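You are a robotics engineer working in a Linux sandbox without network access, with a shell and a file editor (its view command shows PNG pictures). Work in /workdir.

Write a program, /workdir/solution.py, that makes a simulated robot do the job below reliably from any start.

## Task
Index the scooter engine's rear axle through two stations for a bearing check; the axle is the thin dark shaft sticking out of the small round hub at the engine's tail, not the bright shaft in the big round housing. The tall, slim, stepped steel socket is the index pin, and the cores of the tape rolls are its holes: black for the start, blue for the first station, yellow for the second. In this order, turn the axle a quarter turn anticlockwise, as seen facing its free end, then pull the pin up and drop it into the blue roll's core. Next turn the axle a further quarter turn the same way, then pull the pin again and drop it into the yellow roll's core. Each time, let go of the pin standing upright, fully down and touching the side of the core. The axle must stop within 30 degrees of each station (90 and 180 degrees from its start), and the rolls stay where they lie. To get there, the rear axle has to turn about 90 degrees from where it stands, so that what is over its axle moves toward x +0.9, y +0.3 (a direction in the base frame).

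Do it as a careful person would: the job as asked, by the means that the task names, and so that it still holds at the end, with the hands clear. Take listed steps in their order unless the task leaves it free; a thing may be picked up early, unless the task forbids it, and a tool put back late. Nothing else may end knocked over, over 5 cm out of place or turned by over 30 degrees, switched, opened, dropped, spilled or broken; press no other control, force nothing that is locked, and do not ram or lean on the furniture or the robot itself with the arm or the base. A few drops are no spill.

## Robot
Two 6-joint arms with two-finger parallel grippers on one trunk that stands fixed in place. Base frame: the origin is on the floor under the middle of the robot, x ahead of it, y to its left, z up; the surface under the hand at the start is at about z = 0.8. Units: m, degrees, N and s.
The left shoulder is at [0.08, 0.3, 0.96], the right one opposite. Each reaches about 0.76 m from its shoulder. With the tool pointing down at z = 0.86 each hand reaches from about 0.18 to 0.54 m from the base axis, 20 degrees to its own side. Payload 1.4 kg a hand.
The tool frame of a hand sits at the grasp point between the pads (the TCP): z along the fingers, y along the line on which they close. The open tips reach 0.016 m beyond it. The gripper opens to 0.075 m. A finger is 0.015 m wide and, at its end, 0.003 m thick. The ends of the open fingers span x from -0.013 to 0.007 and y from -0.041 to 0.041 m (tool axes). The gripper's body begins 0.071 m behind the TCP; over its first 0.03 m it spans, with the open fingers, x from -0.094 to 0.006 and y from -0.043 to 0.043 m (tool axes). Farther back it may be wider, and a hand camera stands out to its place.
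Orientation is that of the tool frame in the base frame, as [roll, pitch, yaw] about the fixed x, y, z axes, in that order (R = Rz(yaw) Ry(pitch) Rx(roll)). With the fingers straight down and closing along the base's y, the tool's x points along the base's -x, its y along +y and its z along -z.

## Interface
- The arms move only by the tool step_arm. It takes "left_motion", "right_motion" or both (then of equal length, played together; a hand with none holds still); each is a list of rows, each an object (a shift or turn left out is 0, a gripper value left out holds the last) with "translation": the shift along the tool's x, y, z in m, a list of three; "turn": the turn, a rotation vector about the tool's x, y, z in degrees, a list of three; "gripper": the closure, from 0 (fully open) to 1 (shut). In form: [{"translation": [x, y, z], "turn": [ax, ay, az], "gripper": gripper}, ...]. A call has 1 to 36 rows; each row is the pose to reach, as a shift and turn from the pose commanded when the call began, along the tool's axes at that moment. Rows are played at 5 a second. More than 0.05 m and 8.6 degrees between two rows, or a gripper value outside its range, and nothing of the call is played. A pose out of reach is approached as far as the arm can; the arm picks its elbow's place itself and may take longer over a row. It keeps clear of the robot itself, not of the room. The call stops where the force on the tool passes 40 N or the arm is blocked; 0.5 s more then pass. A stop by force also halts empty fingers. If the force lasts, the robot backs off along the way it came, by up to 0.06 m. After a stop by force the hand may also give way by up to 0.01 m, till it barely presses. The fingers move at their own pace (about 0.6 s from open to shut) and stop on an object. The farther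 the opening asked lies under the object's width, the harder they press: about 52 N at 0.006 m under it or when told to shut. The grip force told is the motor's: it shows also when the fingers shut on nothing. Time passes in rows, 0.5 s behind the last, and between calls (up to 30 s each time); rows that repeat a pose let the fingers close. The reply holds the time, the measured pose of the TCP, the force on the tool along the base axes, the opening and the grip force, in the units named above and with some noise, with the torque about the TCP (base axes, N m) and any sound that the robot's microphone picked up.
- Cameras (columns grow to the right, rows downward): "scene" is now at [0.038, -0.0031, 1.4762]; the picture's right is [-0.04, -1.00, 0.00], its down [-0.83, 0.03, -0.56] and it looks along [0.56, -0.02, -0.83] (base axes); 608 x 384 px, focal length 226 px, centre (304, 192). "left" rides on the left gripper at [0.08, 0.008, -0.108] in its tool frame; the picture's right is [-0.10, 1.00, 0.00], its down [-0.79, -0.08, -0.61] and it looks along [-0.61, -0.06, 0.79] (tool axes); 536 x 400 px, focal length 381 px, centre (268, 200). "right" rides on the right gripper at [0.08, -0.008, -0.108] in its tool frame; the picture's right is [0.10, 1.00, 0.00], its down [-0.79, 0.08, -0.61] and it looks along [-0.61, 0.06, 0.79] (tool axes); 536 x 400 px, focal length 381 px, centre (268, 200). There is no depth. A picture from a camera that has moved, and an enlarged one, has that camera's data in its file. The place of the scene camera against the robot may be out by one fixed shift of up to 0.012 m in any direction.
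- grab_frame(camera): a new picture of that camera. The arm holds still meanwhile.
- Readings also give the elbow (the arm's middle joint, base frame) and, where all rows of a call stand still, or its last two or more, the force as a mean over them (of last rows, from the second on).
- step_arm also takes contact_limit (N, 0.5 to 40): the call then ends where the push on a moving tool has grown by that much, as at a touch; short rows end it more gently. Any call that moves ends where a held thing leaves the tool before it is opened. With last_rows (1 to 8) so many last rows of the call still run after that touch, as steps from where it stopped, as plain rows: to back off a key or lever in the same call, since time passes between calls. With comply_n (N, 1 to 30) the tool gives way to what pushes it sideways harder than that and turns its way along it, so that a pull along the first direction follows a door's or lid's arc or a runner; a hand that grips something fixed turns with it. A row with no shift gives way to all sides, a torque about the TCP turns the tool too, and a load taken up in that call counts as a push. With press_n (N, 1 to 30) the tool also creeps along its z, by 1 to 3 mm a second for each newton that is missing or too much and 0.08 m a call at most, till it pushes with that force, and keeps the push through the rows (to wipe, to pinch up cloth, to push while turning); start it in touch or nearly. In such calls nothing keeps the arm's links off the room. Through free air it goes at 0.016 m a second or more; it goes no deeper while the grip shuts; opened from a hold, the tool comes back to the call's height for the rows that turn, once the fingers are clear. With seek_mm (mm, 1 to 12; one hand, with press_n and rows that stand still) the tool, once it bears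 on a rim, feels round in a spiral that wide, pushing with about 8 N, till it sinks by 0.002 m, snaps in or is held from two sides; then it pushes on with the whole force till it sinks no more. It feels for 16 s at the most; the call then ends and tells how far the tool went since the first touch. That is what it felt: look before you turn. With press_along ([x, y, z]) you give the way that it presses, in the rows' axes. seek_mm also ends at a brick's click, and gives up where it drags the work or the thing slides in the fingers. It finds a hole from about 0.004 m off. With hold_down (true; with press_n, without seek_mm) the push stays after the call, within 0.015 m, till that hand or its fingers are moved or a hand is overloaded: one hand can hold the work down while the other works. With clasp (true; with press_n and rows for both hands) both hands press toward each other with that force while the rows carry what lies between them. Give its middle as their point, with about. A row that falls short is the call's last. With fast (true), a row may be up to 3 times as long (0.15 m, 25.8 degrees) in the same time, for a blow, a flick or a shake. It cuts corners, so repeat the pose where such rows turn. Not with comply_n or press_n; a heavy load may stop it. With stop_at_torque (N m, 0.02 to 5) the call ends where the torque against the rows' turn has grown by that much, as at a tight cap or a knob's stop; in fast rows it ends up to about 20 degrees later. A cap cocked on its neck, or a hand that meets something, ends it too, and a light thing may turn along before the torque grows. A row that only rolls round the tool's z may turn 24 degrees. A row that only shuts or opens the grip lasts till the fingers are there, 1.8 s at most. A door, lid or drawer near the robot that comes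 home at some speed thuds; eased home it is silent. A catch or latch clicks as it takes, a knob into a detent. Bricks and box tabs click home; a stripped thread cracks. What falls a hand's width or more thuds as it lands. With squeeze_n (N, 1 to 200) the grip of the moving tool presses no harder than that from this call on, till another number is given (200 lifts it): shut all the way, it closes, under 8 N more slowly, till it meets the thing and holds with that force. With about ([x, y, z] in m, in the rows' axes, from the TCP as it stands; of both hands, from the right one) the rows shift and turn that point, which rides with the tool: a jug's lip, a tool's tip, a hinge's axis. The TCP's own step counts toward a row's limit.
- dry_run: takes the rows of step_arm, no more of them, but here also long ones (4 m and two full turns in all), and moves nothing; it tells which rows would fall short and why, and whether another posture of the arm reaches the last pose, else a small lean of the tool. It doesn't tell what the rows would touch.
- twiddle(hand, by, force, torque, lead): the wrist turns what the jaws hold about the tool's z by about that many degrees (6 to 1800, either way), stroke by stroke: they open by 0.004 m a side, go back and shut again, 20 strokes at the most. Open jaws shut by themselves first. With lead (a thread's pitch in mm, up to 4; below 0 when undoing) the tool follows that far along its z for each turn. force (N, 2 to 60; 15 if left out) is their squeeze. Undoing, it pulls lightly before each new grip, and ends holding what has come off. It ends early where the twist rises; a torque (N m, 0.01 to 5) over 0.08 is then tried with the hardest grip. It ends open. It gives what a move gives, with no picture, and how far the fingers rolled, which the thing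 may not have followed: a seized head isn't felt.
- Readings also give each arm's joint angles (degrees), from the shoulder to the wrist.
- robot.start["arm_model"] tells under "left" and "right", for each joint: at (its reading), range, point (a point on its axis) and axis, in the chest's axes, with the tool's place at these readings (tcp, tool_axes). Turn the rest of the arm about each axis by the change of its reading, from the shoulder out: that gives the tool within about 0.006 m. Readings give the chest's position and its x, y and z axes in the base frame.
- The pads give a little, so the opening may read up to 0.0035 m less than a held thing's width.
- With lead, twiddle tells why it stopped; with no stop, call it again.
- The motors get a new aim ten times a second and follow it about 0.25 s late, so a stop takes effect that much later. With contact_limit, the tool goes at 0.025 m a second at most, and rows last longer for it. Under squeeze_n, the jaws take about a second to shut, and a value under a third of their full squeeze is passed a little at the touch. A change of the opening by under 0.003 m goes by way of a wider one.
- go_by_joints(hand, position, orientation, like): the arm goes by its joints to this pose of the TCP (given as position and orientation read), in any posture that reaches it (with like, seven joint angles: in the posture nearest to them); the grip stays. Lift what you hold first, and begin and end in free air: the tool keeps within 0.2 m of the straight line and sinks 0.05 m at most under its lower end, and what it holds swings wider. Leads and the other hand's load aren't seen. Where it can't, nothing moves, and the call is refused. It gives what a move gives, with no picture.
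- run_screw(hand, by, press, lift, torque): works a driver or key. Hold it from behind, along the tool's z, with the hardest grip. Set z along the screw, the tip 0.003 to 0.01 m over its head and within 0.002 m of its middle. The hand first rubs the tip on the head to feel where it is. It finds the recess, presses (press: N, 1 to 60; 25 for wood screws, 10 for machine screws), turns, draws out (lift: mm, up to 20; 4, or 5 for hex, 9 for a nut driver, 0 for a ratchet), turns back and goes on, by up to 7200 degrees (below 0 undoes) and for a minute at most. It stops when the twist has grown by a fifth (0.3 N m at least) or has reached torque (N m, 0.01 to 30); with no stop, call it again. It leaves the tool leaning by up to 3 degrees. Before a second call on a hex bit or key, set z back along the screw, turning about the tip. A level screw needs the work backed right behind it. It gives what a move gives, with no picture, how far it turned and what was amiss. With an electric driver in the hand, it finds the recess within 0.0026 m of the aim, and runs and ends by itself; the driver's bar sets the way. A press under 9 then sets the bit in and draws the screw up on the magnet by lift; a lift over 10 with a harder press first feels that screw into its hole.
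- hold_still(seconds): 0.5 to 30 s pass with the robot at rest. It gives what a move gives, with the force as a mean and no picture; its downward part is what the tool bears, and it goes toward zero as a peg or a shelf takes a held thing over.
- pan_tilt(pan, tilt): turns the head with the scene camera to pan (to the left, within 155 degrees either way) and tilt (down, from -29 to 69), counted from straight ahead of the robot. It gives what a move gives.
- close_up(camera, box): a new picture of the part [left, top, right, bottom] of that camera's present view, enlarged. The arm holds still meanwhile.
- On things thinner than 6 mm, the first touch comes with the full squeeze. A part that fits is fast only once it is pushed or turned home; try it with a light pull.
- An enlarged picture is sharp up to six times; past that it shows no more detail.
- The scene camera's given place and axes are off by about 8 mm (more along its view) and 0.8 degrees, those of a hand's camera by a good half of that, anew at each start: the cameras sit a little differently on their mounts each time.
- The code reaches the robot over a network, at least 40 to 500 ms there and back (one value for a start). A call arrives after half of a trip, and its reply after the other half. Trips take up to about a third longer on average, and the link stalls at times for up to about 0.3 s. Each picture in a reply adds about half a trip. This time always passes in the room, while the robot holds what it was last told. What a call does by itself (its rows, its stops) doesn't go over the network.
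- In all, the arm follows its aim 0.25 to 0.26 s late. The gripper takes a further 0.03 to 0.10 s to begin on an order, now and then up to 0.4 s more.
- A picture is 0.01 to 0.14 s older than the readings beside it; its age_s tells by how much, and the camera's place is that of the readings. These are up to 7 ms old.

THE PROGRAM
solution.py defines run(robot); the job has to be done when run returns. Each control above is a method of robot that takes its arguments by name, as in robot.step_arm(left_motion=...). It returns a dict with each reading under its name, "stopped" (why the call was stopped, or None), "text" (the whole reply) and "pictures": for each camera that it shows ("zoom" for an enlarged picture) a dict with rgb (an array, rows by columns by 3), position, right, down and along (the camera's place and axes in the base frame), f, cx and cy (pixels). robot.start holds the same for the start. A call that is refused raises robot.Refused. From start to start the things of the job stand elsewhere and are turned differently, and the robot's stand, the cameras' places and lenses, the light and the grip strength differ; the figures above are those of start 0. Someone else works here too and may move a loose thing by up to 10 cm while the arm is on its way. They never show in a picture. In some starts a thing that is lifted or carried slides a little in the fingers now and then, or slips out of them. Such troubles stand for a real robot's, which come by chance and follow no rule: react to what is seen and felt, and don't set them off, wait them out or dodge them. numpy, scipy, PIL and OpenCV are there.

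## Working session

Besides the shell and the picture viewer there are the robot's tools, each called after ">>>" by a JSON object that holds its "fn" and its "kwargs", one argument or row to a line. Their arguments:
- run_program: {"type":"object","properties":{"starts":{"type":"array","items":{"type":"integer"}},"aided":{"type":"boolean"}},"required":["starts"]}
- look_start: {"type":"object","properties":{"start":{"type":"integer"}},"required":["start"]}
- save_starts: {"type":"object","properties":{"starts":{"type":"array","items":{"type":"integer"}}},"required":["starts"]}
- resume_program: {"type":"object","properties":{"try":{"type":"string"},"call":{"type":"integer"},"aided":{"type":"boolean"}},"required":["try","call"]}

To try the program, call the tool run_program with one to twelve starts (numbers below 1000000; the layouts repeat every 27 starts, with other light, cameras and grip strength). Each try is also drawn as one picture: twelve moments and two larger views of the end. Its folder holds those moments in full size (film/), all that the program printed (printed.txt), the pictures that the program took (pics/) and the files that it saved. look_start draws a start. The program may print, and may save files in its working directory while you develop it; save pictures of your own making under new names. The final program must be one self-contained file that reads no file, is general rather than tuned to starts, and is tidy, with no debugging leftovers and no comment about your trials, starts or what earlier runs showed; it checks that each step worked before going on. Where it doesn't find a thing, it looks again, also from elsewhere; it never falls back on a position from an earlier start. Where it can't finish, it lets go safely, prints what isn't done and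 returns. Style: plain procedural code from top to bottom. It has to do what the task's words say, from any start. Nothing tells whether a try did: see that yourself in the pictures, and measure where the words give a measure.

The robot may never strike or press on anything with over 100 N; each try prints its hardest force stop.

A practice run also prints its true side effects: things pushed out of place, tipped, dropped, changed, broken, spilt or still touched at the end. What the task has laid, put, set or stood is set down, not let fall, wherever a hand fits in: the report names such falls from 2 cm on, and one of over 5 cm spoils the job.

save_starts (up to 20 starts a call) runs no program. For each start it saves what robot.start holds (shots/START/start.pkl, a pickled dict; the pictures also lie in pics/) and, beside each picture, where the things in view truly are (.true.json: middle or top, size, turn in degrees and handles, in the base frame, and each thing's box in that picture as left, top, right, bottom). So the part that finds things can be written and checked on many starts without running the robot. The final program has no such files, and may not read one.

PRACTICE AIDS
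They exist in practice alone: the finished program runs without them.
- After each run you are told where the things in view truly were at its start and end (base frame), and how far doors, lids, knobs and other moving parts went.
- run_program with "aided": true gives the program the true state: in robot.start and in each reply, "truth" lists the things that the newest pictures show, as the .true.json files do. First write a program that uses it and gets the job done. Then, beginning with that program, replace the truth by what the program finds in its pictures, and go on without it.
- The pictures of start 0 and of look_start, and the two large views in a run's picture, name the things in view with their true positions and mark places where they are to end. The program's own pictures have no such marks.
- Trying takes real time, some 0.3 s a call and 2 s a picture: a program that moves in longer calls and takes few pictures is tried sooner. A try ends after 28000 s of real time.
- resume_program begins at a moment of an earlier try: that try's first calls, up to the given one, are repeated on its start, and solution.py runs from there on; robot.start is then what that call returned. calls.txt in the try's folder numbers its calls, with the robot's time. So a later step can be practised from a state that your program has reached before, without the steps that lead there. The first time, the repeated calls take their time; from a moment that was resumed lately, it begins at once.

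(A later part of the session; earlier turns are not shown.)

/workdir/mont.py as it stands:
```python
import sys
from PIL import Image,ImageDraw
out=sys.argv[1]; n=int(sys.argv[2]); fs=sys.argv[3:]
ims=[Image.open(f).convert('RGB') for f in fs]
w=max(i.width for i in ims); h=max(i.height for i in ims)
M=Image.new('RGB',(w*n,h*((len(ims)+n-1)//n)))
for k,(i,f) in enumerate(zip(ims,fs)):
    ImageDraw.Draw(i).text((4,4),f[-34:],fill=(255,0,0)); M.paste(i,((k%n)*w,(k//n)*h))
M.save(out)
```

View /workdir/my/a.png

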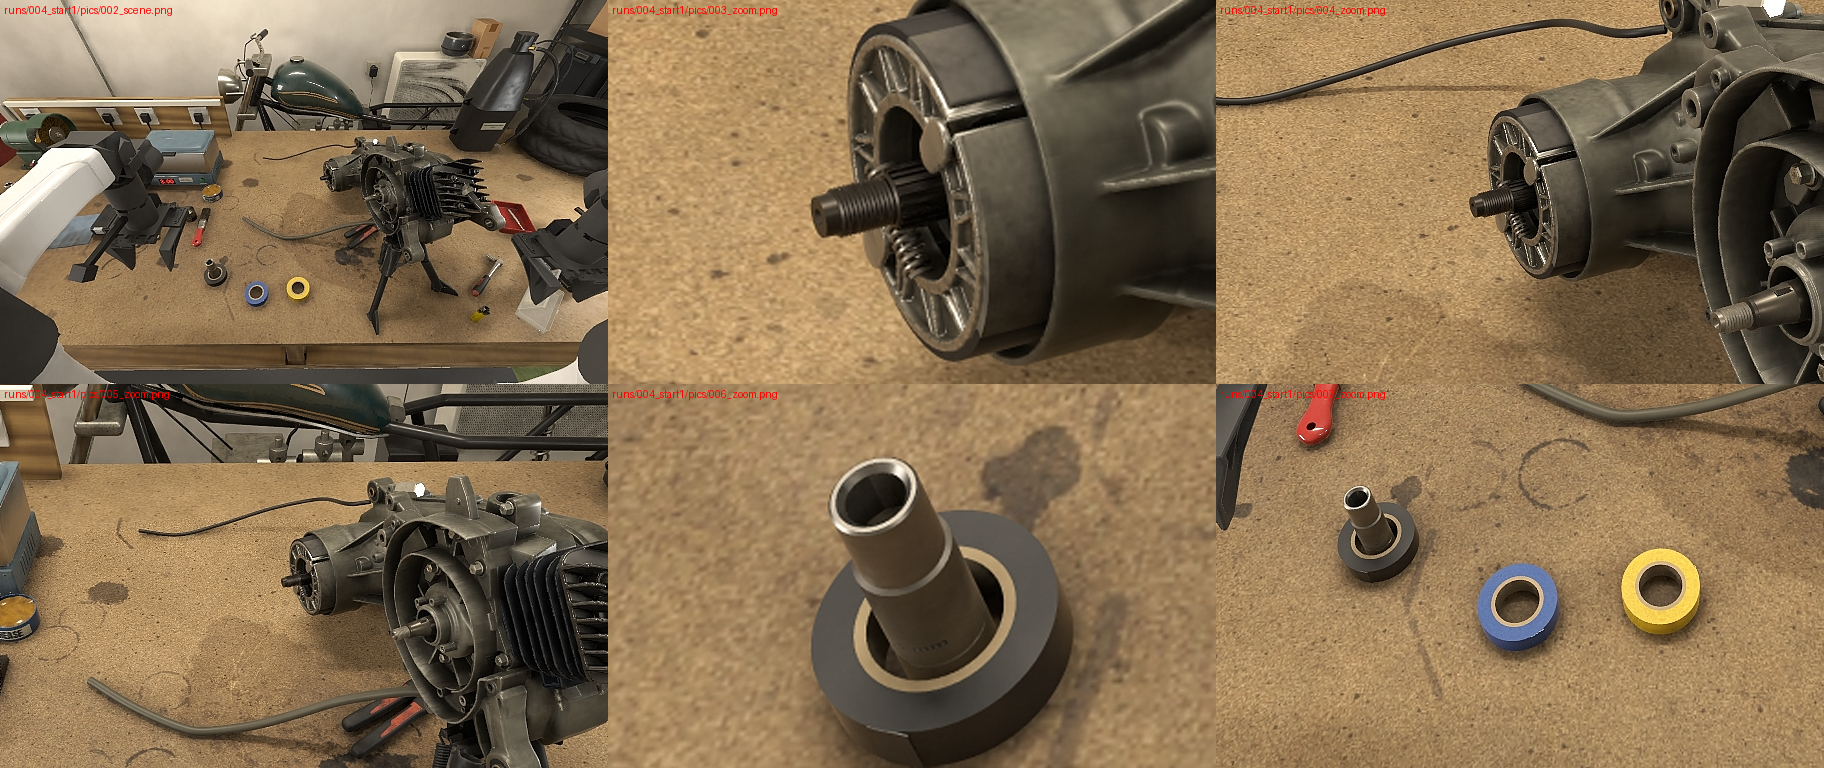

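```bash
cd /workdir; cat > kin.py <<'E'
import numpy as np, pickle
from scipy.spatial.transform import Rotation as Rot
def fk(model,q,chest=np.array([0,0,0.9602]),pts=False):
    R=np.eye(3); t=np.zeros(3); P=[]
    for at,pt,ax,qq in zip(model['at'],model['point'],model['axis'],q):
        pt=np.array(pt); ax=np.array(ax)
        P.append(R@pt+t+chest)
        if not ax.any(): continue
        Ri=Rot.from_rotvec(ax/np.linalg.norm(ax)*np.radians(qq-at)).as_matrix()
        t=t+R@(pt-Ri@pt); R=R@Ri
    p=R@np.array(model['tcp'])+t+chest; T=R@np.array(model['tool_axes']).T
    return (p,T,P) if pts else (p,T)
if __name__=='__main__':
    d=pickle.load(open('shots/0/start.pkl','rb')); e=pickle.load(open('shots/1/start.pkl','rb'))
    np.set_printoptions(precision=4,suppress=True)
    for h in ['left','right']:
        m=d['arm_model'][h]
        p,T=fk(m,e[h+'_joint angles']); print(p,Rot.from_matrix(T).as_euler('xyz',degrees=True),e[h+'_position'],e[h+'_orientation'])
        for q in ([0,0,0,0,0,90,0],[0,90,0,0,0,90,0],[0,0,0,90,0,90,0],[0,0,0,90,0,60,0],[0,0,0,90,0,90,30],[20,0,0,90,0,90,0]):
            p,T,P=fk(m,q,pts=True); print(h,q,p,T[:,2],T[:,0]); print(np.array(P)[[1,3,4,5,6]])
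E
python3 kin.py; python3 -c "
from PIL import Image
Image.open('runs/004_start1/pics/003_zoom.png').crop((180,130,380,290)).resize((1000,800),Image.BICUBIC).point(lambda v:min(255,int(255*(v/255)**0.6))).save('my/a.png')"
```

```text
[0.306  0.3021 1.0335] [179.6024   0.2102 179.9967] [0.3064, 0.3026, 1.0333] [179.6, 0.2, 180.0]
left [0, 0, 0, 0, 0, 90, 0] [0.064  0.3    1.7095] [-0.0002 -0.0001  1.    ] [ 1.     -0.0002  0.0002]
[[ 0.08    0.3     0.9602]
 [ 0.08    0.3     1.2242]
 [ 0.0199  0.3     1.4693]
 [-0.0196  0.3     1.5433]
 [ 0.0199  0.3     1.5786]]
left [0, 90, 0, 0, 0, 90, 0] [0.8293 0.2999 0.9762] [ 1.     -0.0002  0.0002] [ 0.0002 -0.0001 -1.    ]
[[0.08   0.3    0.9602]
 [0.344  0.2999 0.9602]
 [0.5891 0.2999 1.0203]
 [0.6631 0.2999 1.0598]
 [0.6984 0.2999 1.0203]]
left [0, 0, 0, 90, 0, 90, 0] [0.5653 0.2999 1.2402] [ 1.     -0.0002  0.0002] [ 0.0002 -0.0001 -1.    ]
[[0.08   0.3    0.9602]
 [0.08   0.3    1.2242]
 [0.325  0.2999 1.2843]
 [0.399  0.2999 1.3238]
 [0.4343 0.3    1.2843]]
left [0, 0, 0, 90, 0, 60, 0] [0.543  0.2168 1.2402] [ 0.866  -0.5001  0.0002] [ 0.0002 -0.0001 -1.    ]
[[0.08   0.3    0.9602]
 [0.08   0.3    1.2242]
 [0.325  0.2999 1.2843]
 [0.399  0.2999 1.3238]
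 [0.4296 0.2823 1.2843]]
left [0, 0, 0, 90, 0, 90, 30] [0.5653 0.2779 1.2462] [ 1.     -0.0002  0.0002] [ 0.0001 -0.5001 -0.866 ]
[[0.08   0.3    0.9602]
 [0.08   0.3    1.2242]
 [0.325  0.2999 1.2843]
 [0.399  0.2999 1.3238]
 [0.4343 0.3    1.2843]]
left [20, 0, 0, 90, 0, 90, 0] [0.5348 0.1271 1.2402] [ 0.9396 -0.3422  0.0002] [ 0.0002 -0.0001 -1.    ]
[[0.0788 0.2932 0.9602]
 [0.0788 0.2931 1.2242]
 [0.309  0.2093 1.2843]
 [0.3785 0.184  1.3238]
 [0.4117 0.172  1.2843]]
[ 0.238  -0.4611  1.0341] [179.8745   0.3407 179.7062] [0.2378, -0.4613, 1.034] [179.9, 0.3, 179.6]
right [0, 0, 0, 0, 0, 90, 0] [ 0.064  -0.3     1.7096] [-0.  0.  1.] [1.     0.     0.0001]
[[ 0.08   -0.3     0.9602]
 [ 0.08   -0.3     1.2242]
 [ 0.02   -0.2999  1.4693]
 [-0.0195 -0.3     1.5433]
 [ 0.02   -0.3     1.5786]]
right [0, 90, 0, 0, 0, 90, 0] [ 0.8294 -0.2999  0.9762] [1. 0. 0.] [ 0.0001 -0.     -1.    ]
[[ 0.08   -0.3     0.9602]
 [ 0.344  -0.3     0.9602]
 [ 0.5891 -0.2999  1.0202]
 [ 0.6631 -0.3     1.0597]
 [ 0.6984 -0.2999  1.0202]]
right [0, 0, 0, 90, 0, 90, 0] [ 0.5654 -0.3     1.2402] [1. 0. 0.] [ 0.0001 -0.     -1.    ]
[[ 0.08   -0.3     0.9602]
 [ 0.08   -0.3     1.2242]
 [ 0.325  -0.2999  1.2842]
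 [ 0.399  -0.3     1.3237]
 [ 0.4343 -0.2999  1.2842]]
right [0, 0, 0, 90, 0, 60, 0] [ 0.543  -0.2168  1.2402] [0.866  0.5001 0.    ] [ 0.0001 -0.     -1.    ]
[[ 0.08   -0.3     0.9602]
 [ 0.08   -0.3     1.2242]
 [ 0.325  -0.2999  1.2842]
 [ 0.399  -0.3     1.3237]
 [ 0.4295 -0.2823  1.2842]]
right [0, 0, 0, 90, 0, 90, 30] [ 0.5654 -0.278   1.2461] [1. 0. 0.] [ 0.0001  0.5    -0.866 ]
[[ 0.08   -0.3     0.9602]
 [ 0.08   -0.3     1.2242]
 [ 0.325  -0.2999  1.2842]
 [ 0.399  -0.3     1.3237]
 [ 0.4343 -0.2999  1.2842]]
right [20, 0, 0, 90, 0, 90, 0] [ 0.5349 -0.1271  1.2402] [0.9397 0.3421 0.    ] [ 0.0001 -0.     -1.    ]
[[ 0.0788 -0.2932  0.9602]
 [ 0.0788 -0.2932  1.2242]
 [ 0.309  -0.2093  1.2842]
 [ 0.3786 -0.1841  1.3237]
 [ 0.4117 -0.1719  1.2842]]
```

View /workdir/my/a.png

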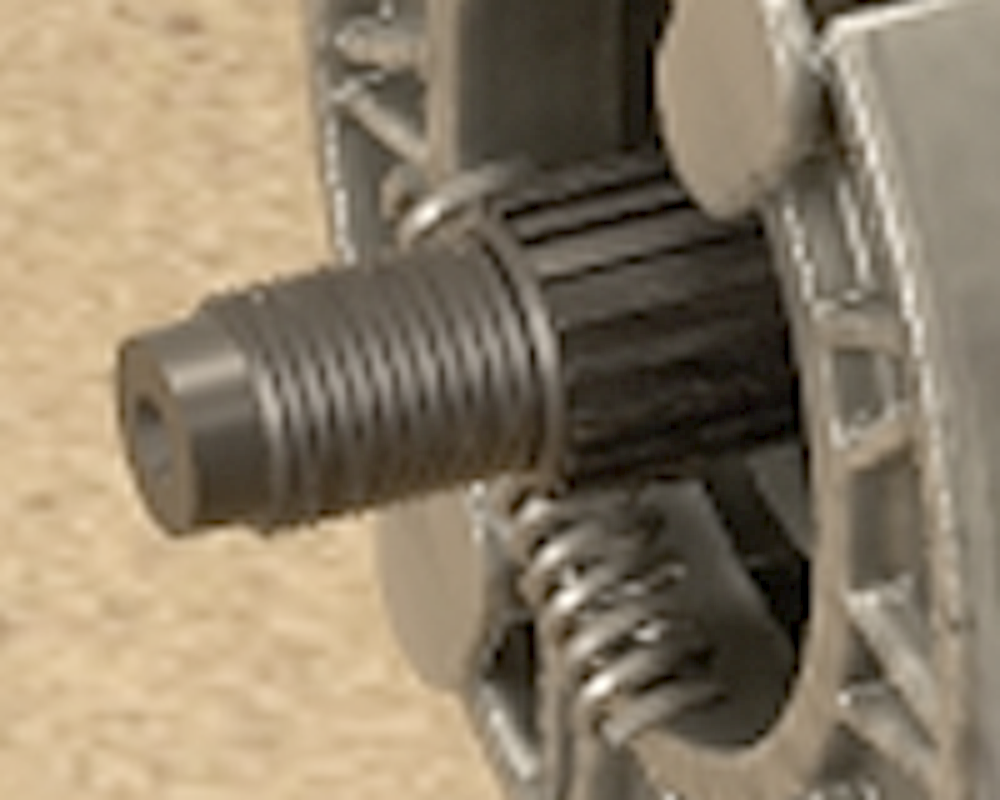

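```bash
cd /workdir; cat > solution.py <<'E'
import numpy as np, json
from scipy.spatial.transform import Rotation as Rot
def proj(p,X):
    d=np.array(X)-p['position']; z=d@p['along']
    return p['cx']+p['f']*(d@p['right'])/z, p['cy']+p['f']*(d@p['down'])/z
def show(r,h,tag):
    print(tag,r['time'],r['stopped'],r[h+'_position'],r[h+'_orientation'],r[h+'_joint angles'],'F',r[h+'_ft_force'],r[h+'_wrist_torque'],r[h+'_finger_gap'],r[h+'_finger_force'],list(r['pictures']))
def zoom(robot,p,X,w):
    u,v=proj(p,X)
    return robot.close_up(camera='scene',box=[int(u-w),int(v-w*0.63),int(u+w),int(v+w*0.63)])
def run(robot):
    r=robot.pan_tilt(pan=10,tilt=45)
    p=robot.grab_frame(camera='scene')['pictures']['scene']
    def pose(z,x):
        z=np.array(z,float); z/=np.linalg.norm(z); x=np.array(x,float); x-=z*(x@z); x/=np.linalg.norm(x)
        return Rot.from_matrix(np.c_[x,np.cross(z,x),z]).as_euler('xyz',degrees=True).tolist()
    h='left'
    for z,x,P in (([0.3,-1,0],[-1,0,0],[0.5,0.08,1.08]),([0.3,-1,0],[0,0,-1],[0.5,0.08,1.08])):
        try:
            r=robot.go_by_joints(hand=h,position=P,orientation=pose(z,x)); show(r,h,'go'); print(pose(z,x))
        except robot.Refused as e: print(e); continue
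        zoom(robot,p,np.array(r[h+'_position'])-0.08*np.array(z),95)
        zoom(robot,p,np.array(r[h+'_position'])-0.02*np.array(z),35)
        r=robot.step_arm(left_motion=[{'gripper':0.8}]); show(r,h,'close')
        print(r['text'])
        zoom(robot,p,np.array(r[h+'_position'])-0.02*np.array(z),35)
        r=robot.step_arm(left_motion=[{'gripper':0.0}]); show(r,h,'open')
    print(robot.dry_run(left_motion=[{'translation':[0,0,0.6]}]))
E
```

```text
(no output)
```

>>> {"fn": "run_program", "kwargs": {
  "starts": [1],
  "aided": true
}}

```text
start 1: the program ran to its end; ended at 15 s after 15 calls; force stops 0; side effects: none; picture: runs/005_start1/film.png
truly, at the start (base frame, m): rear axle middle [0.708, -0.087, 0.909], turned to 0.0 degrees (shut 0.0, open 360.0); deep socket middle [0.4, 0.25, 0.84], turned -90.0 degrees; insulating tape middle [0.344, 0.126, 0.809], turned -45.0 degrees; insulating tape middle [0.356, 0.014, 0.809], turned 30.0 degrees; lighter flint wheel middle [0.276, -0.437, 0.865], turned to -0.0 degrees (shut 0.0, open 360.0); lighter gas key middle [0.271, -0.439, 0.859], slid to -0.0 (shut 0.0, open 0.003); lighter middle [0.279, -0.437, 0.834], turned -165.0 degrees; clear box lid middle [0.331, -0.603, 0.854], turned to 69.0 degrees (shut 0.0, open 170.0); engine spark plug middle [0.354, -0.296, 1.173], turned to 0.0 degrees (shut 0.0, open 360.0); insulating tape middle [0.4, 0.25, 0.809], turned -90.0 degrees; centre stand middle [0.362, -0.256, 0.905], turned to -0.0 degrees (shut 85.0, open 0.0); ratchet middle [0.388, -0.522, 0.811], turned 129.0 degrees; clear plastic box middle [0.313, -0.62, 0.811], turned 132.0 degrees; crankcase bolt middle [0.406, -0.233, 1.082], turned -161.0 degrees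; ratchet socket middle [0.447, -0.565, 0.811], turned to 0.0 degrees (shut 0.0, open 360.0); grease brush middle [0.58, 0.34, 0.808], turned 2.0 degrees
truly, at the end (base frame, m): rear axle middle [0.708, -0.087, 0.909], turned to 0.0 degrees (shut 0.0, open 360.0); deep socket middle [0.4, 0.25, 0.84], turned -90.0 degrees; insulating tape middle [0.344, 0.126, 0.809], turned -45.0 degrees; insulating tape middle [0.356, 0.014, 0.809], turned 30.0 degrees; lighter flint wheel middle [0.276, -0.437, 0.865], turned to -0.0 degrees (shut 0.0, open 360.0); lighter gas key middle [0.271, -0.439, 0.859], slid to -0.0 (shut 0.0, open 0.003); lighter middle [0.279, -0.437, 0.834], turned -165.0 degrees; grey hose middle [0.534, -0.008, 0.844]; clear box lid middle [0.331, -0.603, 0.854], turned to 69.0 degrees (shut 0.0, open 170.0); engine spark plug middle [0.354, -0.296, 1.173], turned to 0.0 degrees (shut 0.0, open 360.0); crankshaft middle [0.464, -0.178, 1.063], turned to 0.0 degrees (shut 0.0, open 360.0); centre stand middle [0.362, -0.256, 0.905], turned to -0.0 degrees (shut 85.0, open 0.0); ratchet middle [0.388, -0.522, 0.811], turned 129.0 degrees; clear plastic box middle [0.313, -0.62, 0.811], turned 132.0 degrees; crankcase bolt middle [0.406, -0.233, 1.082], turned -161.0 degrees; crankcase bolt middle [0.452, -0.207, 1.145], turned -161.0 degrees
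truly, parts that move: rear axle turns from 0 (shut) to 360 (open) degrees: 0 at the start, 0 to 0 on the way, 0 at the end; lighter flint wheel turns from 0 (shut) to 360 (open) degrees: -0 at the start, -0 to -0 on the way, -0 at the end; lighter gas key slides from 0 (shut) to 3 (open) mm: -0 at the start, -0 to -0 on the way, -0 at the end; clear box lid turns from 0 (shut) to 170 (open) degrees: 69 at the start, 69 to 69 on the way, 69 at the end; engine spark plug turns from 0 (shut) to 360 (open) degrees: 0 at the start, 0 to 0 on the way, 0 at the end; centre stand turns from 85 (shut) to 0 (open) degrees: -0 at the start, -0 to -0 on the way, -0 at the end; ratchet socket turns from 0 (shut) to 360 (open) degrees: 0 at the start, 0 to 0 on the way, 0 at the end; crankshaft turns from 0 (shut) to 360 (open) degrees: 0 at the start, 0 to 0 on the way, 0 at the end
], 'size': [0.024, 0.024, 0.08], 'yaw': -90.0, 'tilt': 0, 'foot_top_z': [0.8, 0.88]}, {'name': 'insulating tape', 'centre': [0.344, 0.126, 0.809], 'size': [0.062, 0.062, 0.019], 'yaw': -45.0, 'tilt': 0, 'foot_top_z': [0.8, 0.819]}, {'name': 'insulating tape', 'centre': [0.356, 0.014, 0.809], 'size': [0.062, 0.062, 0.019], 'yaw': 30.0, 'tilt': 0, 'foot_top_z': [0.8, 0.819]}, {'name': 'lighter flint wheel', 'centre': [0.276, -0.437, 0.865], 'moves': 'turns', 'axis': [0.26, -0.97, 0.0], 'pivot': [0.276, -0.437, 0.865], 'now': -0.0, 'shut_open': [0.0, 360.0]}, {'name': 'lighter gas key', 'centre': [0.271, -0.439, 0.859], 'handles': [[0.271, -0.439, 0.861]], 'moves': 'slides', 'axis': [0.0, 0.0, -1.0], 'now': -0.0, 'shut_open': [0.0, 0.003]}, {'name': 'lighter', 'centre': [0.279, -0.437, 0.834], 'size': [0.018, 0.014, 0.068], 'yaw': -165.0, 'tilt': 0, 'foot_top_z': [0.8, 0.868]}, {'name': 'grey hose', 'centre':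 [0.534, -0.008, 0.844], 'corners': [[0.614, 0.207, 0.806], [0.614, 0.207, 0.806], [0.477, -0.212, 0.944], [0.477, -0.212, 0.944]], 'top_z': 0.944}, {'name': 'clear box lid', 'centre': [0.331, -0.603, 0.854], 'handles': [[0.321, -0.613, 0.886]], 'moves': 'turns', 'axis': [-0.67, 0.75, 0.0], 'pivot': [0.337, -0.598, 0.822], 'now': 69.0, 'shut_open': [0.0, 170.0]}, {'name': 'engine spark plug', 'centre': [0.354, -0.296, 1.173], 'handles': [[0.333, -0.304, 1.168]], 'moves': 'turns', 'axis': [-0.9, -0.38, -0.22], 'pivot': [0.369, -0.29, 1.176], 'now': 0.0, 'shut_open': [0.0, 360.0]}, {'name': 'crankshaft', 'centre': [0.464, -0.178, 1.063], 'handles': [[0.456, -0.156, 1.062]], 'moves': 'turns', 'axis': [-0.33, 0.94, 0.0], 'pivot': [0.465, -0.182, 1.063], 'now': 0.0, 'shut_open': [0.0, 360.0]}, {'name': 'centre stand', 'centre': [0.362, -0.256, 0.905], 'moves': 'turns', 'axis': [0.33, -0.94, 0.0], 'pivot': [0.403, -0.251, 0.96], 'now': -0.0, 'shut_open': [85.0, 0.0]}, {'name': 'ratchet', 'centre': [0.388, -0.522, 0.811], 'size': [0.165, 0.021, 0.023], 'yaw': 129.0, 'tilt': 0, 'foot_top_z': [0.8, 0.823]}, {'name': 'clear plastic box', 'centre': [0.313, -0.62, 0.811], 'size': [0.143, 0.066, 0.022], 'yaw': 132.0, 'tilt': 0, 'foot_top_z': [0.8, 0.822]}, {'name': 'crankcase bolt', 'centre': [0.406, -0.233, 1.082], 'size': [0.014, 0.014, 0.022], 'yaw': -161.0, 'tilt': 90, 'foot_top_z': [1.075, 1.089]}, {'name': 'crankcase bolt', 'centre': [0.452, -0.207, 1.145], 'size': [0.014, 0.014, 0.022], 'yaw': -161.0, 'tilt': 90, 'foot_top_z': [1.138, 1.152]}], 'pictures': {}}
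```

```bash
cd /workdir; cut -c1-420 runs/005_start1/printed.txt | grep -v "^right_\|^chest"; ls runs/005_start1/pics; python3 mont.py my/a.png 3 runs/005_start1/pics/*zoom.png
```

```text
go 3.8 None [0.5008, 0.0817, 1.0867] [-89.7, 1.0, -162.5] [6.1, 25.9, 0.0, 104.3, -40.9, 23.6, 89.7] F [2.6, -0.1, 2.2] [0.01, 0.0, 0.02] 0.075 0.0 []
[-90.0, 0.0, -163.3007557660064]
close 6.3 None [0.5006, 0.0816, 1.0838] [-89.7, 0.3, -163.0] [6.1, 26.4, 0.0, 104.3, -41.5, 23.1, 90.4] F [-2.3, 0.3, 0.1] [0.03, 0.0, 0.04] 0.0145 0.0 []
time: 6.3
left_position: [0.5006, 0.0816, 1.0838]
left_orientation: [-89.7, 0.3, -163.0]
left_ft_force: [-2.3, 0.3, 0.1]
left_mean force: [-2.29, 0.51, 1.29]
left_wrist_torque: [0.03, 0.0, 0.04]
left_finger_gap: 0.0145
left_finger_force: 0.0
left_joint angles: [6.1, 26.4, 0.0, 104.3, -41.5, 23.1, 90.4]
left_elbow: [0.197, 0.285, 1.196]
left joints allow a turn about the tool's z of: [200.0, -20.0]
head pan, tilt: [10.0, 45.0]
open 8.3 None [0.5003, 0.0814, 1.0823] [-89.9, 0.2, -163.1] [6.1, 26.5, 0.0, 104.3, -40.9, 23.0, 90.0] F [-1.4, -0.7, 0.3] [0.03, -0.01, 0.04] 0.075 0.0 []
go 10.0 None [0.502, 0.081, 1.0773] [-101.4, 89.9, -174.8] [8.6, 15.5, 0.0, 109.9, -35.3, 25.1, 0.1] F [4.8, -0.7, 0.3] [-0.02, -0.03, -0.07] 0.075 0.0 []
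[73.30075576600639, 90.0, 0.0]
close 12.6 None [0.5018, 0.0808, 1.0769] [-127.0, 89.9, 159.5] [8.6, 15.5, 0.0, 109.9, -35.2, 25.1, -0.1] F [2.1, -0.1, -0.5] [-0.01, -0.04, 0.01] 0.0154 0.1 []
time: 12.6
left_position: [0.5018, 0.0808, 1.0769]
left_orientation: [-127.0, 89.9, 159.5]
left_ft_force: [2.1, -0.1, -0.5]
left_mean force: [2.01, 0.04, -0.65]
left_wrist_torque: [-0.01, -0.04, 0.01]
left_finger_gap: 0.0154
left_finger_force: 0.1
left_joint angles: [8.6, 15.5, 0.0, 109.9, -35.2, 25.1, -0.1]
left_elbow: [0.1498, 0.2861, 1.2139]
left joints allow a turn about the tool's z of: [110.0, -110.0]
head pan, tilt: [10.0, 45.0]
open 14.5 None [0.5016, 0.0808, 1.0766] [-147.3, 89.9, 139.2] [8.6, 15.5, 0.0, 109.9, -35.0, 25.1, -0.2] F [3.1, 0.2, -0.6] [-0.01, -0.05, 0.0] 0.075 0.0 []
{'stopped': None, 'text': 'left hand would fall short: row 1 (row 1: the arm is stretched; short by 0.307 m and 0.0 degrees; no clear posture reaches the last pose from here)', 'left hand would fall short': 'row 1 (row 1: the arm is stretched; short by 0.307 m and 0.0 degrees; no clear posture reaches the last pose from here)', 'truth': [{'name': 'rear axle', 'centre': [0.708, -0.087, 0.909], 'handles': [[0.702, -0.0
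000_left.json
000_left.png
000_right.json
000_right.png
000_scene.json
000_scene.png
002_scene.json
002_scene.png
004_zoom.json
004_zoom.png
005_zoom.json
005_zoom.png
007_zoom.json
007_zoom.png
011_zoom.json
011_zoom.png
012_zoom.json
012_zoom.png
014_zoom.json
014_zoom.png
```

View /workdir/my/a.png

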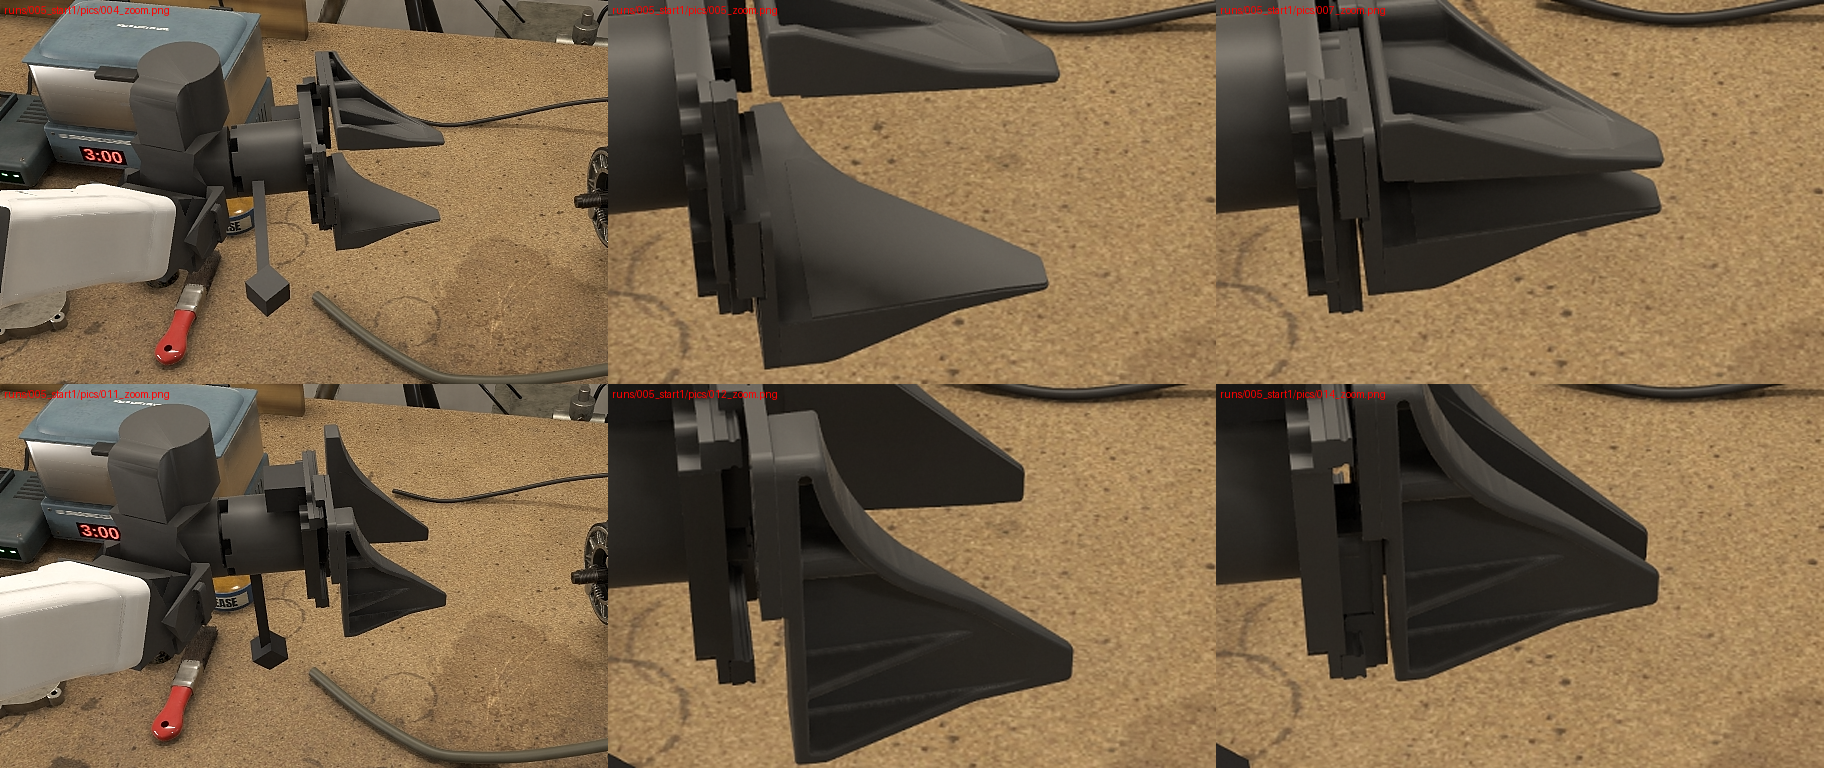

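```bash
cd /workdir; cat > plan.py <<'E'
import numpy as np, pickle
from scipy.spatial.transform import Rotation as Rot
from kin import fk
UP=np.array([0,0,1.])
L1=0.264; L2=np.hypot(0.245,0.06); D2=np.degrees(np.arctan2(0.06,0.245))
def ik(hand,p,R):
    s=1 if hand=='left' else -1
    W=p-0.044*R[:,0]-0.1663*R[:,2]
    d=W-[0.06,0.3*s,0.9602]; az=np.arctan2(d[1],d[0])
    e=np.array([np.cos(az),np.sin(az),0]); n=np.cross(UP,e)
    z=R[:,2]; yaw=np.arcsin(z@n)
    l=z-n*(z@n); l/=np.linalg.norm(l)
    k=np.cross(l,n)
    w=d-0.02*e-0.074*l
    r=np.linalg.norm(w); c=(r*r-L1*L1-L2*L2)/(2*L1*L2)
    if abs(c)>1: return None
    bend=np.degrees(np.arccos(c))
    q2=np.degrees(np.arctan2(w@e,w[2])-np.arctan2(L2*np.sin(np.radians(bend)),L1+L2*c))
    q4=bend+D2
    q5=np.degrees(np.arctan2(l@e,l[2]))-q2-q4; q5=(q5+180)%360-180
    x0=-k; y0=np.cross(z,x0)
    roll=np.degrees(np.arctan2(R[:,0]@y0,R[:,0]@x0))
    return np.array([-s*np.degrees(az),q2,0,q4,q5,90+s*np.degrees(yaw),-s*roll])
def grip(a,psi,beta):
    u=np.cross(a,UP); psi=np.radians(psi); b=np.radians(beta)
    xh=UP*np.cos(psi)+u*np.sin(psi)
    z=-a*np.cos(b)+xh*np.sin(b); x=xh*np.cos(b)+a*np.sin(b)
    return np.c_[x,np.cross(z,x),z]
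if __name__=='__main__':
    d=pickle.load(open('shots/0/start.pkl','rb'))
    np.set_printoptions(precision=3,suppress=True)
    for h in ['left','right']:
        q=[10,30,0,70,20,60,35]; p,R=fk(d['arm_model'][h],q); print(ik(h,p,R))
    a=np.array([-0.326,0.945,0]); a/=np.linalg.norm(a)
    pts=np.array([[x,y,-0.075] for x in(-0.094,0.006) for y in(-0.045,0.045)]+[[0.098,0,-0.108],[0.08,0.02,-0.108],[0.08,-0.02,-0.108],[0.08,0,-0.09]])
    for c in [(0.708,-0.087),(0.708,-0.137),(0.708,-0.187),(0.708,-0.237),(0.758,-0.187),(0.758,-0.287),(0.758,-0.387)]:
        G=np.array([c[0],c[1],0.909])+0.02*a
        for h in ['left','right']:
            out=[]
            for beta in range(-60,51,10):
                row=''
                for psi in range(0,360,5):
                    R=grip(a,psi,beta); q=ik(h,G,R)
                    if q is None: row+=' '; continue
                    W=G-0.044*R[:,0]-0.1663*R[:,2]
                    if q[3]<D2+20: ch='.'
                    elif abs(q[6])>108: ch='r'
                    elif not 8<q[5]<172: ch='y'
                    elif abs(q[4])>82: ch='p'
                    elif min((G+pts@R.T)[:,2].min(),W[2]-0.04)<0.83: ch='t'
                    else: ch='#'
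                    row+=ch
                if '#' in row: out.append(f'{beta:4d}|{row}|')
            if out: print(c,h); print('     up                far               down              near'); print('\n'.join(out))
E
python3 plan.py
```

```text
[10.012 29.994  0.    69.996 19.997 60.001 35.007]
[10.007 30.003  0.    69.993 20.001 60.002 35.001]
(0.708, -0.087) left
     up                far               down              near
 -60|                                                .tt########rrr.         |
 -50|                                               .tt##########rrr.        |
 -40|                                               .t###########rrrr.       |
 -30|                                               ..###########rrr..       |
   0|        ...rrrr#############....                                        |
  10|         .rrrr################..                                        |
  20|          .rrrt##############.                                          |
  30|           .rrt#############.                                           |
  40|             rt###########.                                             |
  50|              .t########.                                               |
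(0.708, -0.087) right
     up                far               down              near
 -60|                                                  .#########.           |
  30|               ########.                                                |
  40|             tt##########.                                              |
  50|            tttt###########                                             |
(0.708, -0.137) left
     up                far               down              near
 -60|                                                   ..#####..            |
 -50|                                                   .#######..           |
 -40|                                                   ...####...           |
  10|              ....####....                                              |
  20|              ..########..                                              |
  30|               ..######..                                               |
(0.708, -0.137) right
     up                far               down              near
 -60|                                                ttt###########.         |
 -50|                                                  ##########.           |
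  20|               .######r                                                 |
  30|            .tt###########                                              |
  40|           .ppt############.                                            |
  50|          .ppptt############                                            |
(0.708, -0.187) right
     up                far               down              near
 -60|                                              .pptt#############.       |
 -50|                                               .tt#############         |
 -40|                                                  ##########.           |
  20|            .tt###########                                              |
  30|           pppt#############                                            |
  40|          ppppt##############                                           |
  50|         .pppppt#############.                                          |
(0.708, -0.237) right
     up                far               down              near
 -60|                                             .ppppt##############.      |
 -50|                                              pptt##############.       |
 -40|                                               .t##############.        |
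 -30|                                                  .#########.           |
  10|            .yyyyyyyyyyyy#.                                             |
  20|          .pptt#############.                                           |
  30|         .ppppt##############.                                          |
  40|         pppppp###############                                          |
  50|         ppppppt##############                                          |
(0.758, -0.187) right
     up                far               down              near
 -60|                                                  t#########.           |
 -50|                                                    ..###..             |
  20|                ...#..                                                  |
  30|              .#########.                                               |
  40|            .tt###########                                              |
  50|            tttt##########.                                             |
(0.758, -0.287) right
     up                far               down              near
 -60|                                               .ttt############.        |
 -50|                                                .t############.         |
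 -40|                                                  ..#######.            |
  10|              ..#######..                                               |
  20|            .tt###########.                                             |
  30|           .ttt############.                                            |
  40|           tttt#############                                            |
  50|          .ttttt############                                            |
(0.758, -0.387) right
     up                far               down              near
 -60|                                              .tttt#############.       |
 -50|                                               ttt##############        |
 -40|                                                .#############.         |
 -30|                                                   ...###...            |
  10|          ..tt##############.                                           |
  20|          .tttt##############                                           |
  30|          ttttt##############                                           |
  40|          ttttt##############                                           |
  50|          .ttttt############.                                           |
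```

```bash
cd /workdir; cat > lib0.py <<'E'
import numpy as np, json, warnings, cv2
from scipy.spatial.transform import Rotation as Rot
warnings.simplefilter('ignore')
np.set_printoptions(precision=4,suppress=True,linewidth=200)
UP=np.array([0,0,1.])
L1=0.264; L2=np.hypot(0.245,0.06); D2=np.degrees(np.arctan2(0.06,0.245))
def unit(v): v=np.array(v,float); return v/np.linalg.norm(v)
def rot(v): return Rot.from_rotvec(v,degrees=True).as_matrix()
def ik(hand,p,R):
    s=1 if hand=='left' else -1
    W=p-0.044*R[:,0]-0.1663*R[:,2]
    d=W-[0.06,0.3*s,0.9602]; az=np.arctan2(d[1],d[0])
    e=np.array([np.cos(az),np.sin(az),0]); n=np.cross(UP,e)
    z=R[:,2]; yaw=np.arcsin(z@n)
    l=z-n*(z@n); l/=np.linalg.norm(l)
    k=np.cross(l,n)
    w=d-0.02*e-0.074*l
    r=np.linalg.norm(w); c=(r*r-L1*L1-L2*L2)/(2*L1*L2)
    if abs(c)>1: return None
    bend=np.degrees(np.arccos(c))
    q2=np.degrees(np.arctan2(w@e,w[2])-np.arctan2(L2*np.sin(np.radians(bend)),L1+L2*c))
    q4=bend+D2
    q5=np.degrees(np.arctan2(l@e,l[2]))-q2-q4; q5=(q5+180)%360-180
    x0=-k; y0=np.cross(z,x0)
    roll=np.degrees(np.arctan2(R[:,0]@y0,R[:,0]@x0))
    return np.array([-s*np.degrees(az),q2,0,q4,q5,90+s*np.degrees(yaw),-s*roll])
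def fk(hand,q):
    s=1 if hand=='left' else -1
    A=rot([0,0,-s*q[0]]); p=np.array([0.06,0.3*s,0.9602])+A@[0.02,0,0]
    A=A@rot([0,q[1],0]); p=p+A@[0,0,L1]
    A=A@rot([0,q[3],0]); p=p+A@[-0.06,0,0.245]
    A=A@rot([0,q[4],0]); p=p+A@[0,0,0.074]
    A=A@rot([-s*(q[5]-90),0,0])@rot([0,0,-s*q[6]])
    return p+A@[0.044,0,0.1663],A
def grip(a,psi,beta):
    u=np.cross(a,UP); psi=np.radians(psi); b=np.radians(beta)
    xh=UP*np.cos(psi)+u*np.sin(psi)
    z=-a*np.cos(b)+xh*np.sin(b); x=xh*np.cos(b)+a*np.sin(b)
    return np.c_[x,np.cross(z,x),z]
def proj(p,X):
    d=np.array(X)-p['position']; z=d@p['along']
    return np.stack([p['cx']+p['f']*(d@p['right'])/z, p['cy']+p['f']*(d@p['down'])/z],-1)
S={}
def meas(h,r=None):
    r=r or S['r']
    return np.array(r[h+'_position']),Rot.from_euler('xyz',r[h+'_orientation'],degrees=True).as_matrix()
def show(h,tag):
    r=S['r']; p,R=meas(h); cp,cR=S[h]
    print(tag,'t',r['time'],r['stopped'],p,'err',np.round((p-cp)*1000,1),np.round(Rot.from_matrix(R@cR.T).as_rotvec(degrees=True),1),r[h+'_joint angles'],'F',r[h+'_ft_force'],r[h+'_wrist_torque'],r[h+'_finger_gap'],r[h+'_finger_force'])
def play(robot,h,poses,gripper=None,**kw):
    for i in range(0,len(poses),36):
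        cp,cR=S[h]; rows=[]
        for p,R in poses[i:i+36]:
            row={'translation':(cR.T@(p-cp)).tolist(),'turn':Rot.from_matrix(cR.T@R).as_rotvec(degrees=True).tolist()}
            if gripper is not None: row['gripper']=gripper
            rows.append(row)
        S['r']=robot.step_arm(**{h+'_motion':rows},**kw)
        S[h]=(p,R)
        if S['r']['stopped']:
            S[h]=meas(h); return False
    return True
def line(robot,h,p,R,step=0.02,turn=5,**kw):
    cp,cR=S[h]; v=Rot.from_matrix(R@cR.T).as_rotvec(degrees=True)
    n=int(max(np.linalg.norm(p-cp)/step,np.linalg.norm(v)/turn))+1
    return play(robot,h,[(cp+(p-cp)*t,rot(v*t)@cR) for t in np.arange(1,n+1)/n],**kw)
def jmove(robot,h,p,R):
    q0=ik(h,*S[h]); q1=ik(h,p,R); n=int(np.abs(q1-q0).max()/3.5)+2
    return play(robot,h,[fk(h,q0+(q1-q0)*t) for t in np.arange(1,n+1)/n])
def go(robot,h,p,R):
    S['r']=robot.go_by_joints(hand=h,position=list(p),orientation=Rot.from_matrix(R).as_euler('xyz',degrees=True).tolist()); S[h]=(p,R)
def init(robot):
    S['r']=robot.start
    for h in ('left','right'): S[h]=meas(h)
def truth(r,name):
    return [t for t in r['truth'] if t['name']==name]
def zoom(robot,cam,p,X,w):
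    u,v=proj(p,X); H,W=p['rgb'].shape[:2]; hh=w*H/W
    u=np.clip(u,w,W-w); v=np.clip(v,hh,H-hh)
    return robot.close_up(camera=cam,box=[int(u-w),int(v-hh),int(u+w),int(v+hh)])
def down(az,tilt):
    e=np.array([np.cos(np.radians(az)),np.sin(np.radians(az)),0]); t=np.radians(tilt)
    z=-UP*np.cos(t)+e*np.sin(t); x=-e*np.cos(t)-UP*np.sin(t)
    return np.c_[x,np.cross(z,x),z]
E
cat > main.py <<'E'
def run(robot):
    init(robot)
    t=truth(robot.start,'rear axle')[0]; a=unit([-0.326,0.945,0]); G=np.array(t['centre'])+0.02*a
    h='right' if G[1]<-0.14 else 'left'; beta=35 if h=='right' else 20
    robot.grab_frame(camera=h)
    S['r']=robot.pan_tilt(pan=-10,tilt=42)
    p,R=S[h]; go(robot,h,np.array([p[0]-0.03,p[1]+0.03,1.02]),R); show(h,'up')
    if h=='right':
        jmove(robot,h,np.array([0.35,G[1]+0.15,1.08]),down(30,20)); show(h,'ready')
    R=grip(a,100,beta)
    jmove(robot,h,G+0.09*a+[-0.05,0,0.06],R); show(h,'pre')
    sc=robot.grab_frame(camera='scene')['pictures']['scene']
    robot.grab_frame(camera=h)
    for d,psi in ((0.06,100),(0.04,85),(0.04,105),(0.04,125),(0.04,105),(0.04,85)):
        line(robot,h,G+d*a,grip(a,psi,beta)); show(h,f'd{d} {psi}')
        robot.grab_frame(camera=h)
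    zoom(robot,'scene',sc,G+0.03*a,40)
    zoom(robot,'scene',sc,G+0.15*a,120)
    robot.close_up(camera=h,box=[168,125,368,275])
E
cat lib0.py main.py > solution.py; python3 -c "
from lib0 import *
for h in ('left','right'): print(ik(h,*fk(h,[10,30,0,70,20,60,35])))"
```

```text
[10. 30.  0. 70. 20. 60. 35.]
[10. 30.  0. 70. 20. 60. 35.]
```

>>> {"fn": "run_program", "kwargs": {
  "starts": [0],
  "aided": true
}}

```text
start 0: the program ran to its end; ended at 27 s after 22 calls; force stops 0; side effects: none; picture: runs/006_start0/film.png
truly, at the start (base frame, m): rear axle middle [0.758, -0.287, 0.909], turned to 0.0 degrees (shut 0.0, open 360.0); deep socket middle [0.45, 0.05, 0.84], turned -90.0 degrees; insulating tape middle [0.345, -0.037, 0.809], turned -49.0 degrees; insulating tape middle [0.378, -0.164, 0.809], turned 148.0 degrees; centre stand middle [0.412, -0.456, 0.905], turned to -0.0 degrees (shut 85.0, open 0.0); long string of old sealant middle [0.504, -0.453, 0.802]; short string of old sealant middle [0.511, -0.448, 0.802]; grey hose middle [0.584, -0.208, 0.844]; gearbox cover middle [0.597, 0.339, 0.807], turned -86.0 degrees; water pump pliers middle [0.631, -0.434, 0.809], turned -90.0 degrees; insulating tape middle [0.45, 0.05, 0.809], turned -90.0 degrees; pliers handle middle [0.628, -0.418, 0.81], turned to -0.0 degrees (shut -3.0, open 28.0); grease brush middle [0.63, 0.14, 0.808], turned 2.0 degrees; battery pack middle [0.65, 0.45, 0.822], turned -90.0 degrees; piston middle [0.67, 0.19, 0.823], turned -70.0 degrees; scooter engine middle [0.631, -0.476, 1.034], turned -161.0 degrees
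truly, at the end (base frame, m): rear axle middle [0.758, -0.287, 0.909], turned to 0.0 degrees (shut 0.0, open 360.0); deep socket middle [0.45, 0.05, 0.84], turned -90.0 degrees; insulating tape middle [0.345, -0.037, 0.809], turned -49.0 degrees; insulating tape middle [0.378, -0.164, 0.809], turned 148.0 degrees; grey hose middle [0.584, -0.208, 0.844]; gearbox cover middle [0.597, 0.339, 0.807], turned -86.0 degrees; pliers handle middle [0.628, -0.418, 0.81], turned to -0.0 degrees (shut -3.0, open 28.0); water pump pliers middle [0.631, -0.434, 0.809], turned -90.0 degrees; brake cable middle [0.973, -0.248, 0.865]; scooter engine middle [0.631, -0.476, 1.034], turned -161.0 degrees; wooden block under the engine's tail middle [0.828, -0.453, 0.826], turned -161.0 degrees; insulating tape middle [0.45, 0.05, 0.809], turned -90.0 degrees; grease brush middle [0.63, 0.14, 0.808], turned 2.0 degrees; crankshaft middle [0.514, -0.378, 1.063], turned to 0.0 degrees (shut 0.0, open 360.0); battery pack middle [0.65, 0.45, 0.822], turned -90.0 degrees; piston middle [0.67, 0.19, 0.823], turned -70.0 degrees
truly, parts that move: rear axle turns from 0 (shut) to 360 (open) degrees: 0 at the start, 0 to 0 on the way, 0 at the end; centre stand turns from 85 (shut) to 0 (open) degrees: -0 at the start, -0 to -0 on the way, -0 at the end; pliers handle turns from -3 (shut) to 28 (open) degrees: -0 at the start, -0 to -0 on the way, -0 at the end; engine spark plug turns from 0 (shut) to 360 (open) degrees: 0 at the start, 0 to 0 on the way, 0 at the end; crankshaft turns from 0 (shut) to 360 (open) degrees: 0 at the start, 0 to 0 on the way, 0 at the end
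up t 2.8 None [ 0.365  -0.2705  1.0186] err [-0.1 -1.5 -1.4] [ 0.1 -0.1  0.1] [5.0, 18.6, 0.0, 74.2, 87.6, 90.2, 4.5] F [-4.3, -0.8, -2.6] [0.02, -0.07, 0.06] 0.075 0.1
ready t 5.5 None [ 0.3498 -0.1182  1.0757] err [-0.2 -0.1 -4.3] [-0.1  0.6 -0.1] [32.1, 11.3, 0.0, 69.6, 79.8, 90.6, 2.2] F [4.3, 1.6, 1.9] [0.0, 0.08, 0.0] 0.075 0.0
pre t 13.3 None [ 0.672  -0.179   0.9762] err [-0.1  4.   7.2] [-0.2 -0.3  0.6] [21.9, 44.2, 0.0, 92.8, -37.0, 147.3, 90.3] F [0.6, 0.8, 2.0] [-0.02, 0.08, -0.02] 0.075 0.1
d0.06 100 t 15.7 None [ 0.7298 -0.2098  0.9129] err [-2.1  1.6  3.9] [ 0.2 -0.1  0.1] [16.6, 61.0, 0.0, 76.5, -38.1, 142.6, 89.5] F [-8.4, -2.0, 2.6] [0.01, -0.01, -0.02] 0.075 0.0
d0.04 85 t 17.3 None [ 0.7366 -0.2281  0.9115] err [-1.8  2.2  2.5] [-0.1  0.3 -0. ] [14.6, 68.6, 0.0, 74.8, -57.7, 140.6, 90.5] F [-6.4, -1.9, 3.7] [-0.06, 0.15, -0.06] 0.075 0.0
d0.04 105 t 19.3 None [ 0.7351 -0.2287  0.8931] err [ -3.3   1.6 -15.9] [-0.1  1.1 -0.2] [14.6, 61.9, 0.0, 74.4, -31.4, 140.8, 88.6] F [-4.8, -1.8, -1.9] [0.02, -0.13, 0.03] 0.075 0.1
d0.04 125 t 21.3 None [ 0.7377 -0.2292  0.9055] err [-0.7  1.1 -3.5] [ 0.2 -0.1  0. ] [14.6, 61.2, 0.0, 58.1, 2.4, 141.1, 86.0] F [-6.3, -2.5, -0.4] [0.06, -0.11, 0.04] 0.075 0.0
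d0.04 105 t 23.3 None [ 0.7391 -0.2281  0.9169] err [0.7 2.2 7.9] [-0.2 -0.6  0.2] [14.5, 60.1, 0.0, 73.7, -31.4, 140.5, 87.5] F [3.7, 2.2, 1.0] [-0.06, 0.1, -0.01] 0.075 0.1
d0.04 85 t 25.4 None [ 0.7375 -0.2283  0.9108] err [-0.9  2.   1.8] [-0.   0.5  0.2] [14.5, 68.7, 0.0, 74.6, -57.3, 140.3, 90.7] F [-9.5, -1.3, 5.4] [-0.08, 0.22, -0.05] 0.075 0.1
```

```bash
cd /workdir; python3 mont.py my/a.png 3 $(ls runs/006_start0/pics/*.png | tail -n +4)
```

```text
(no output)
```

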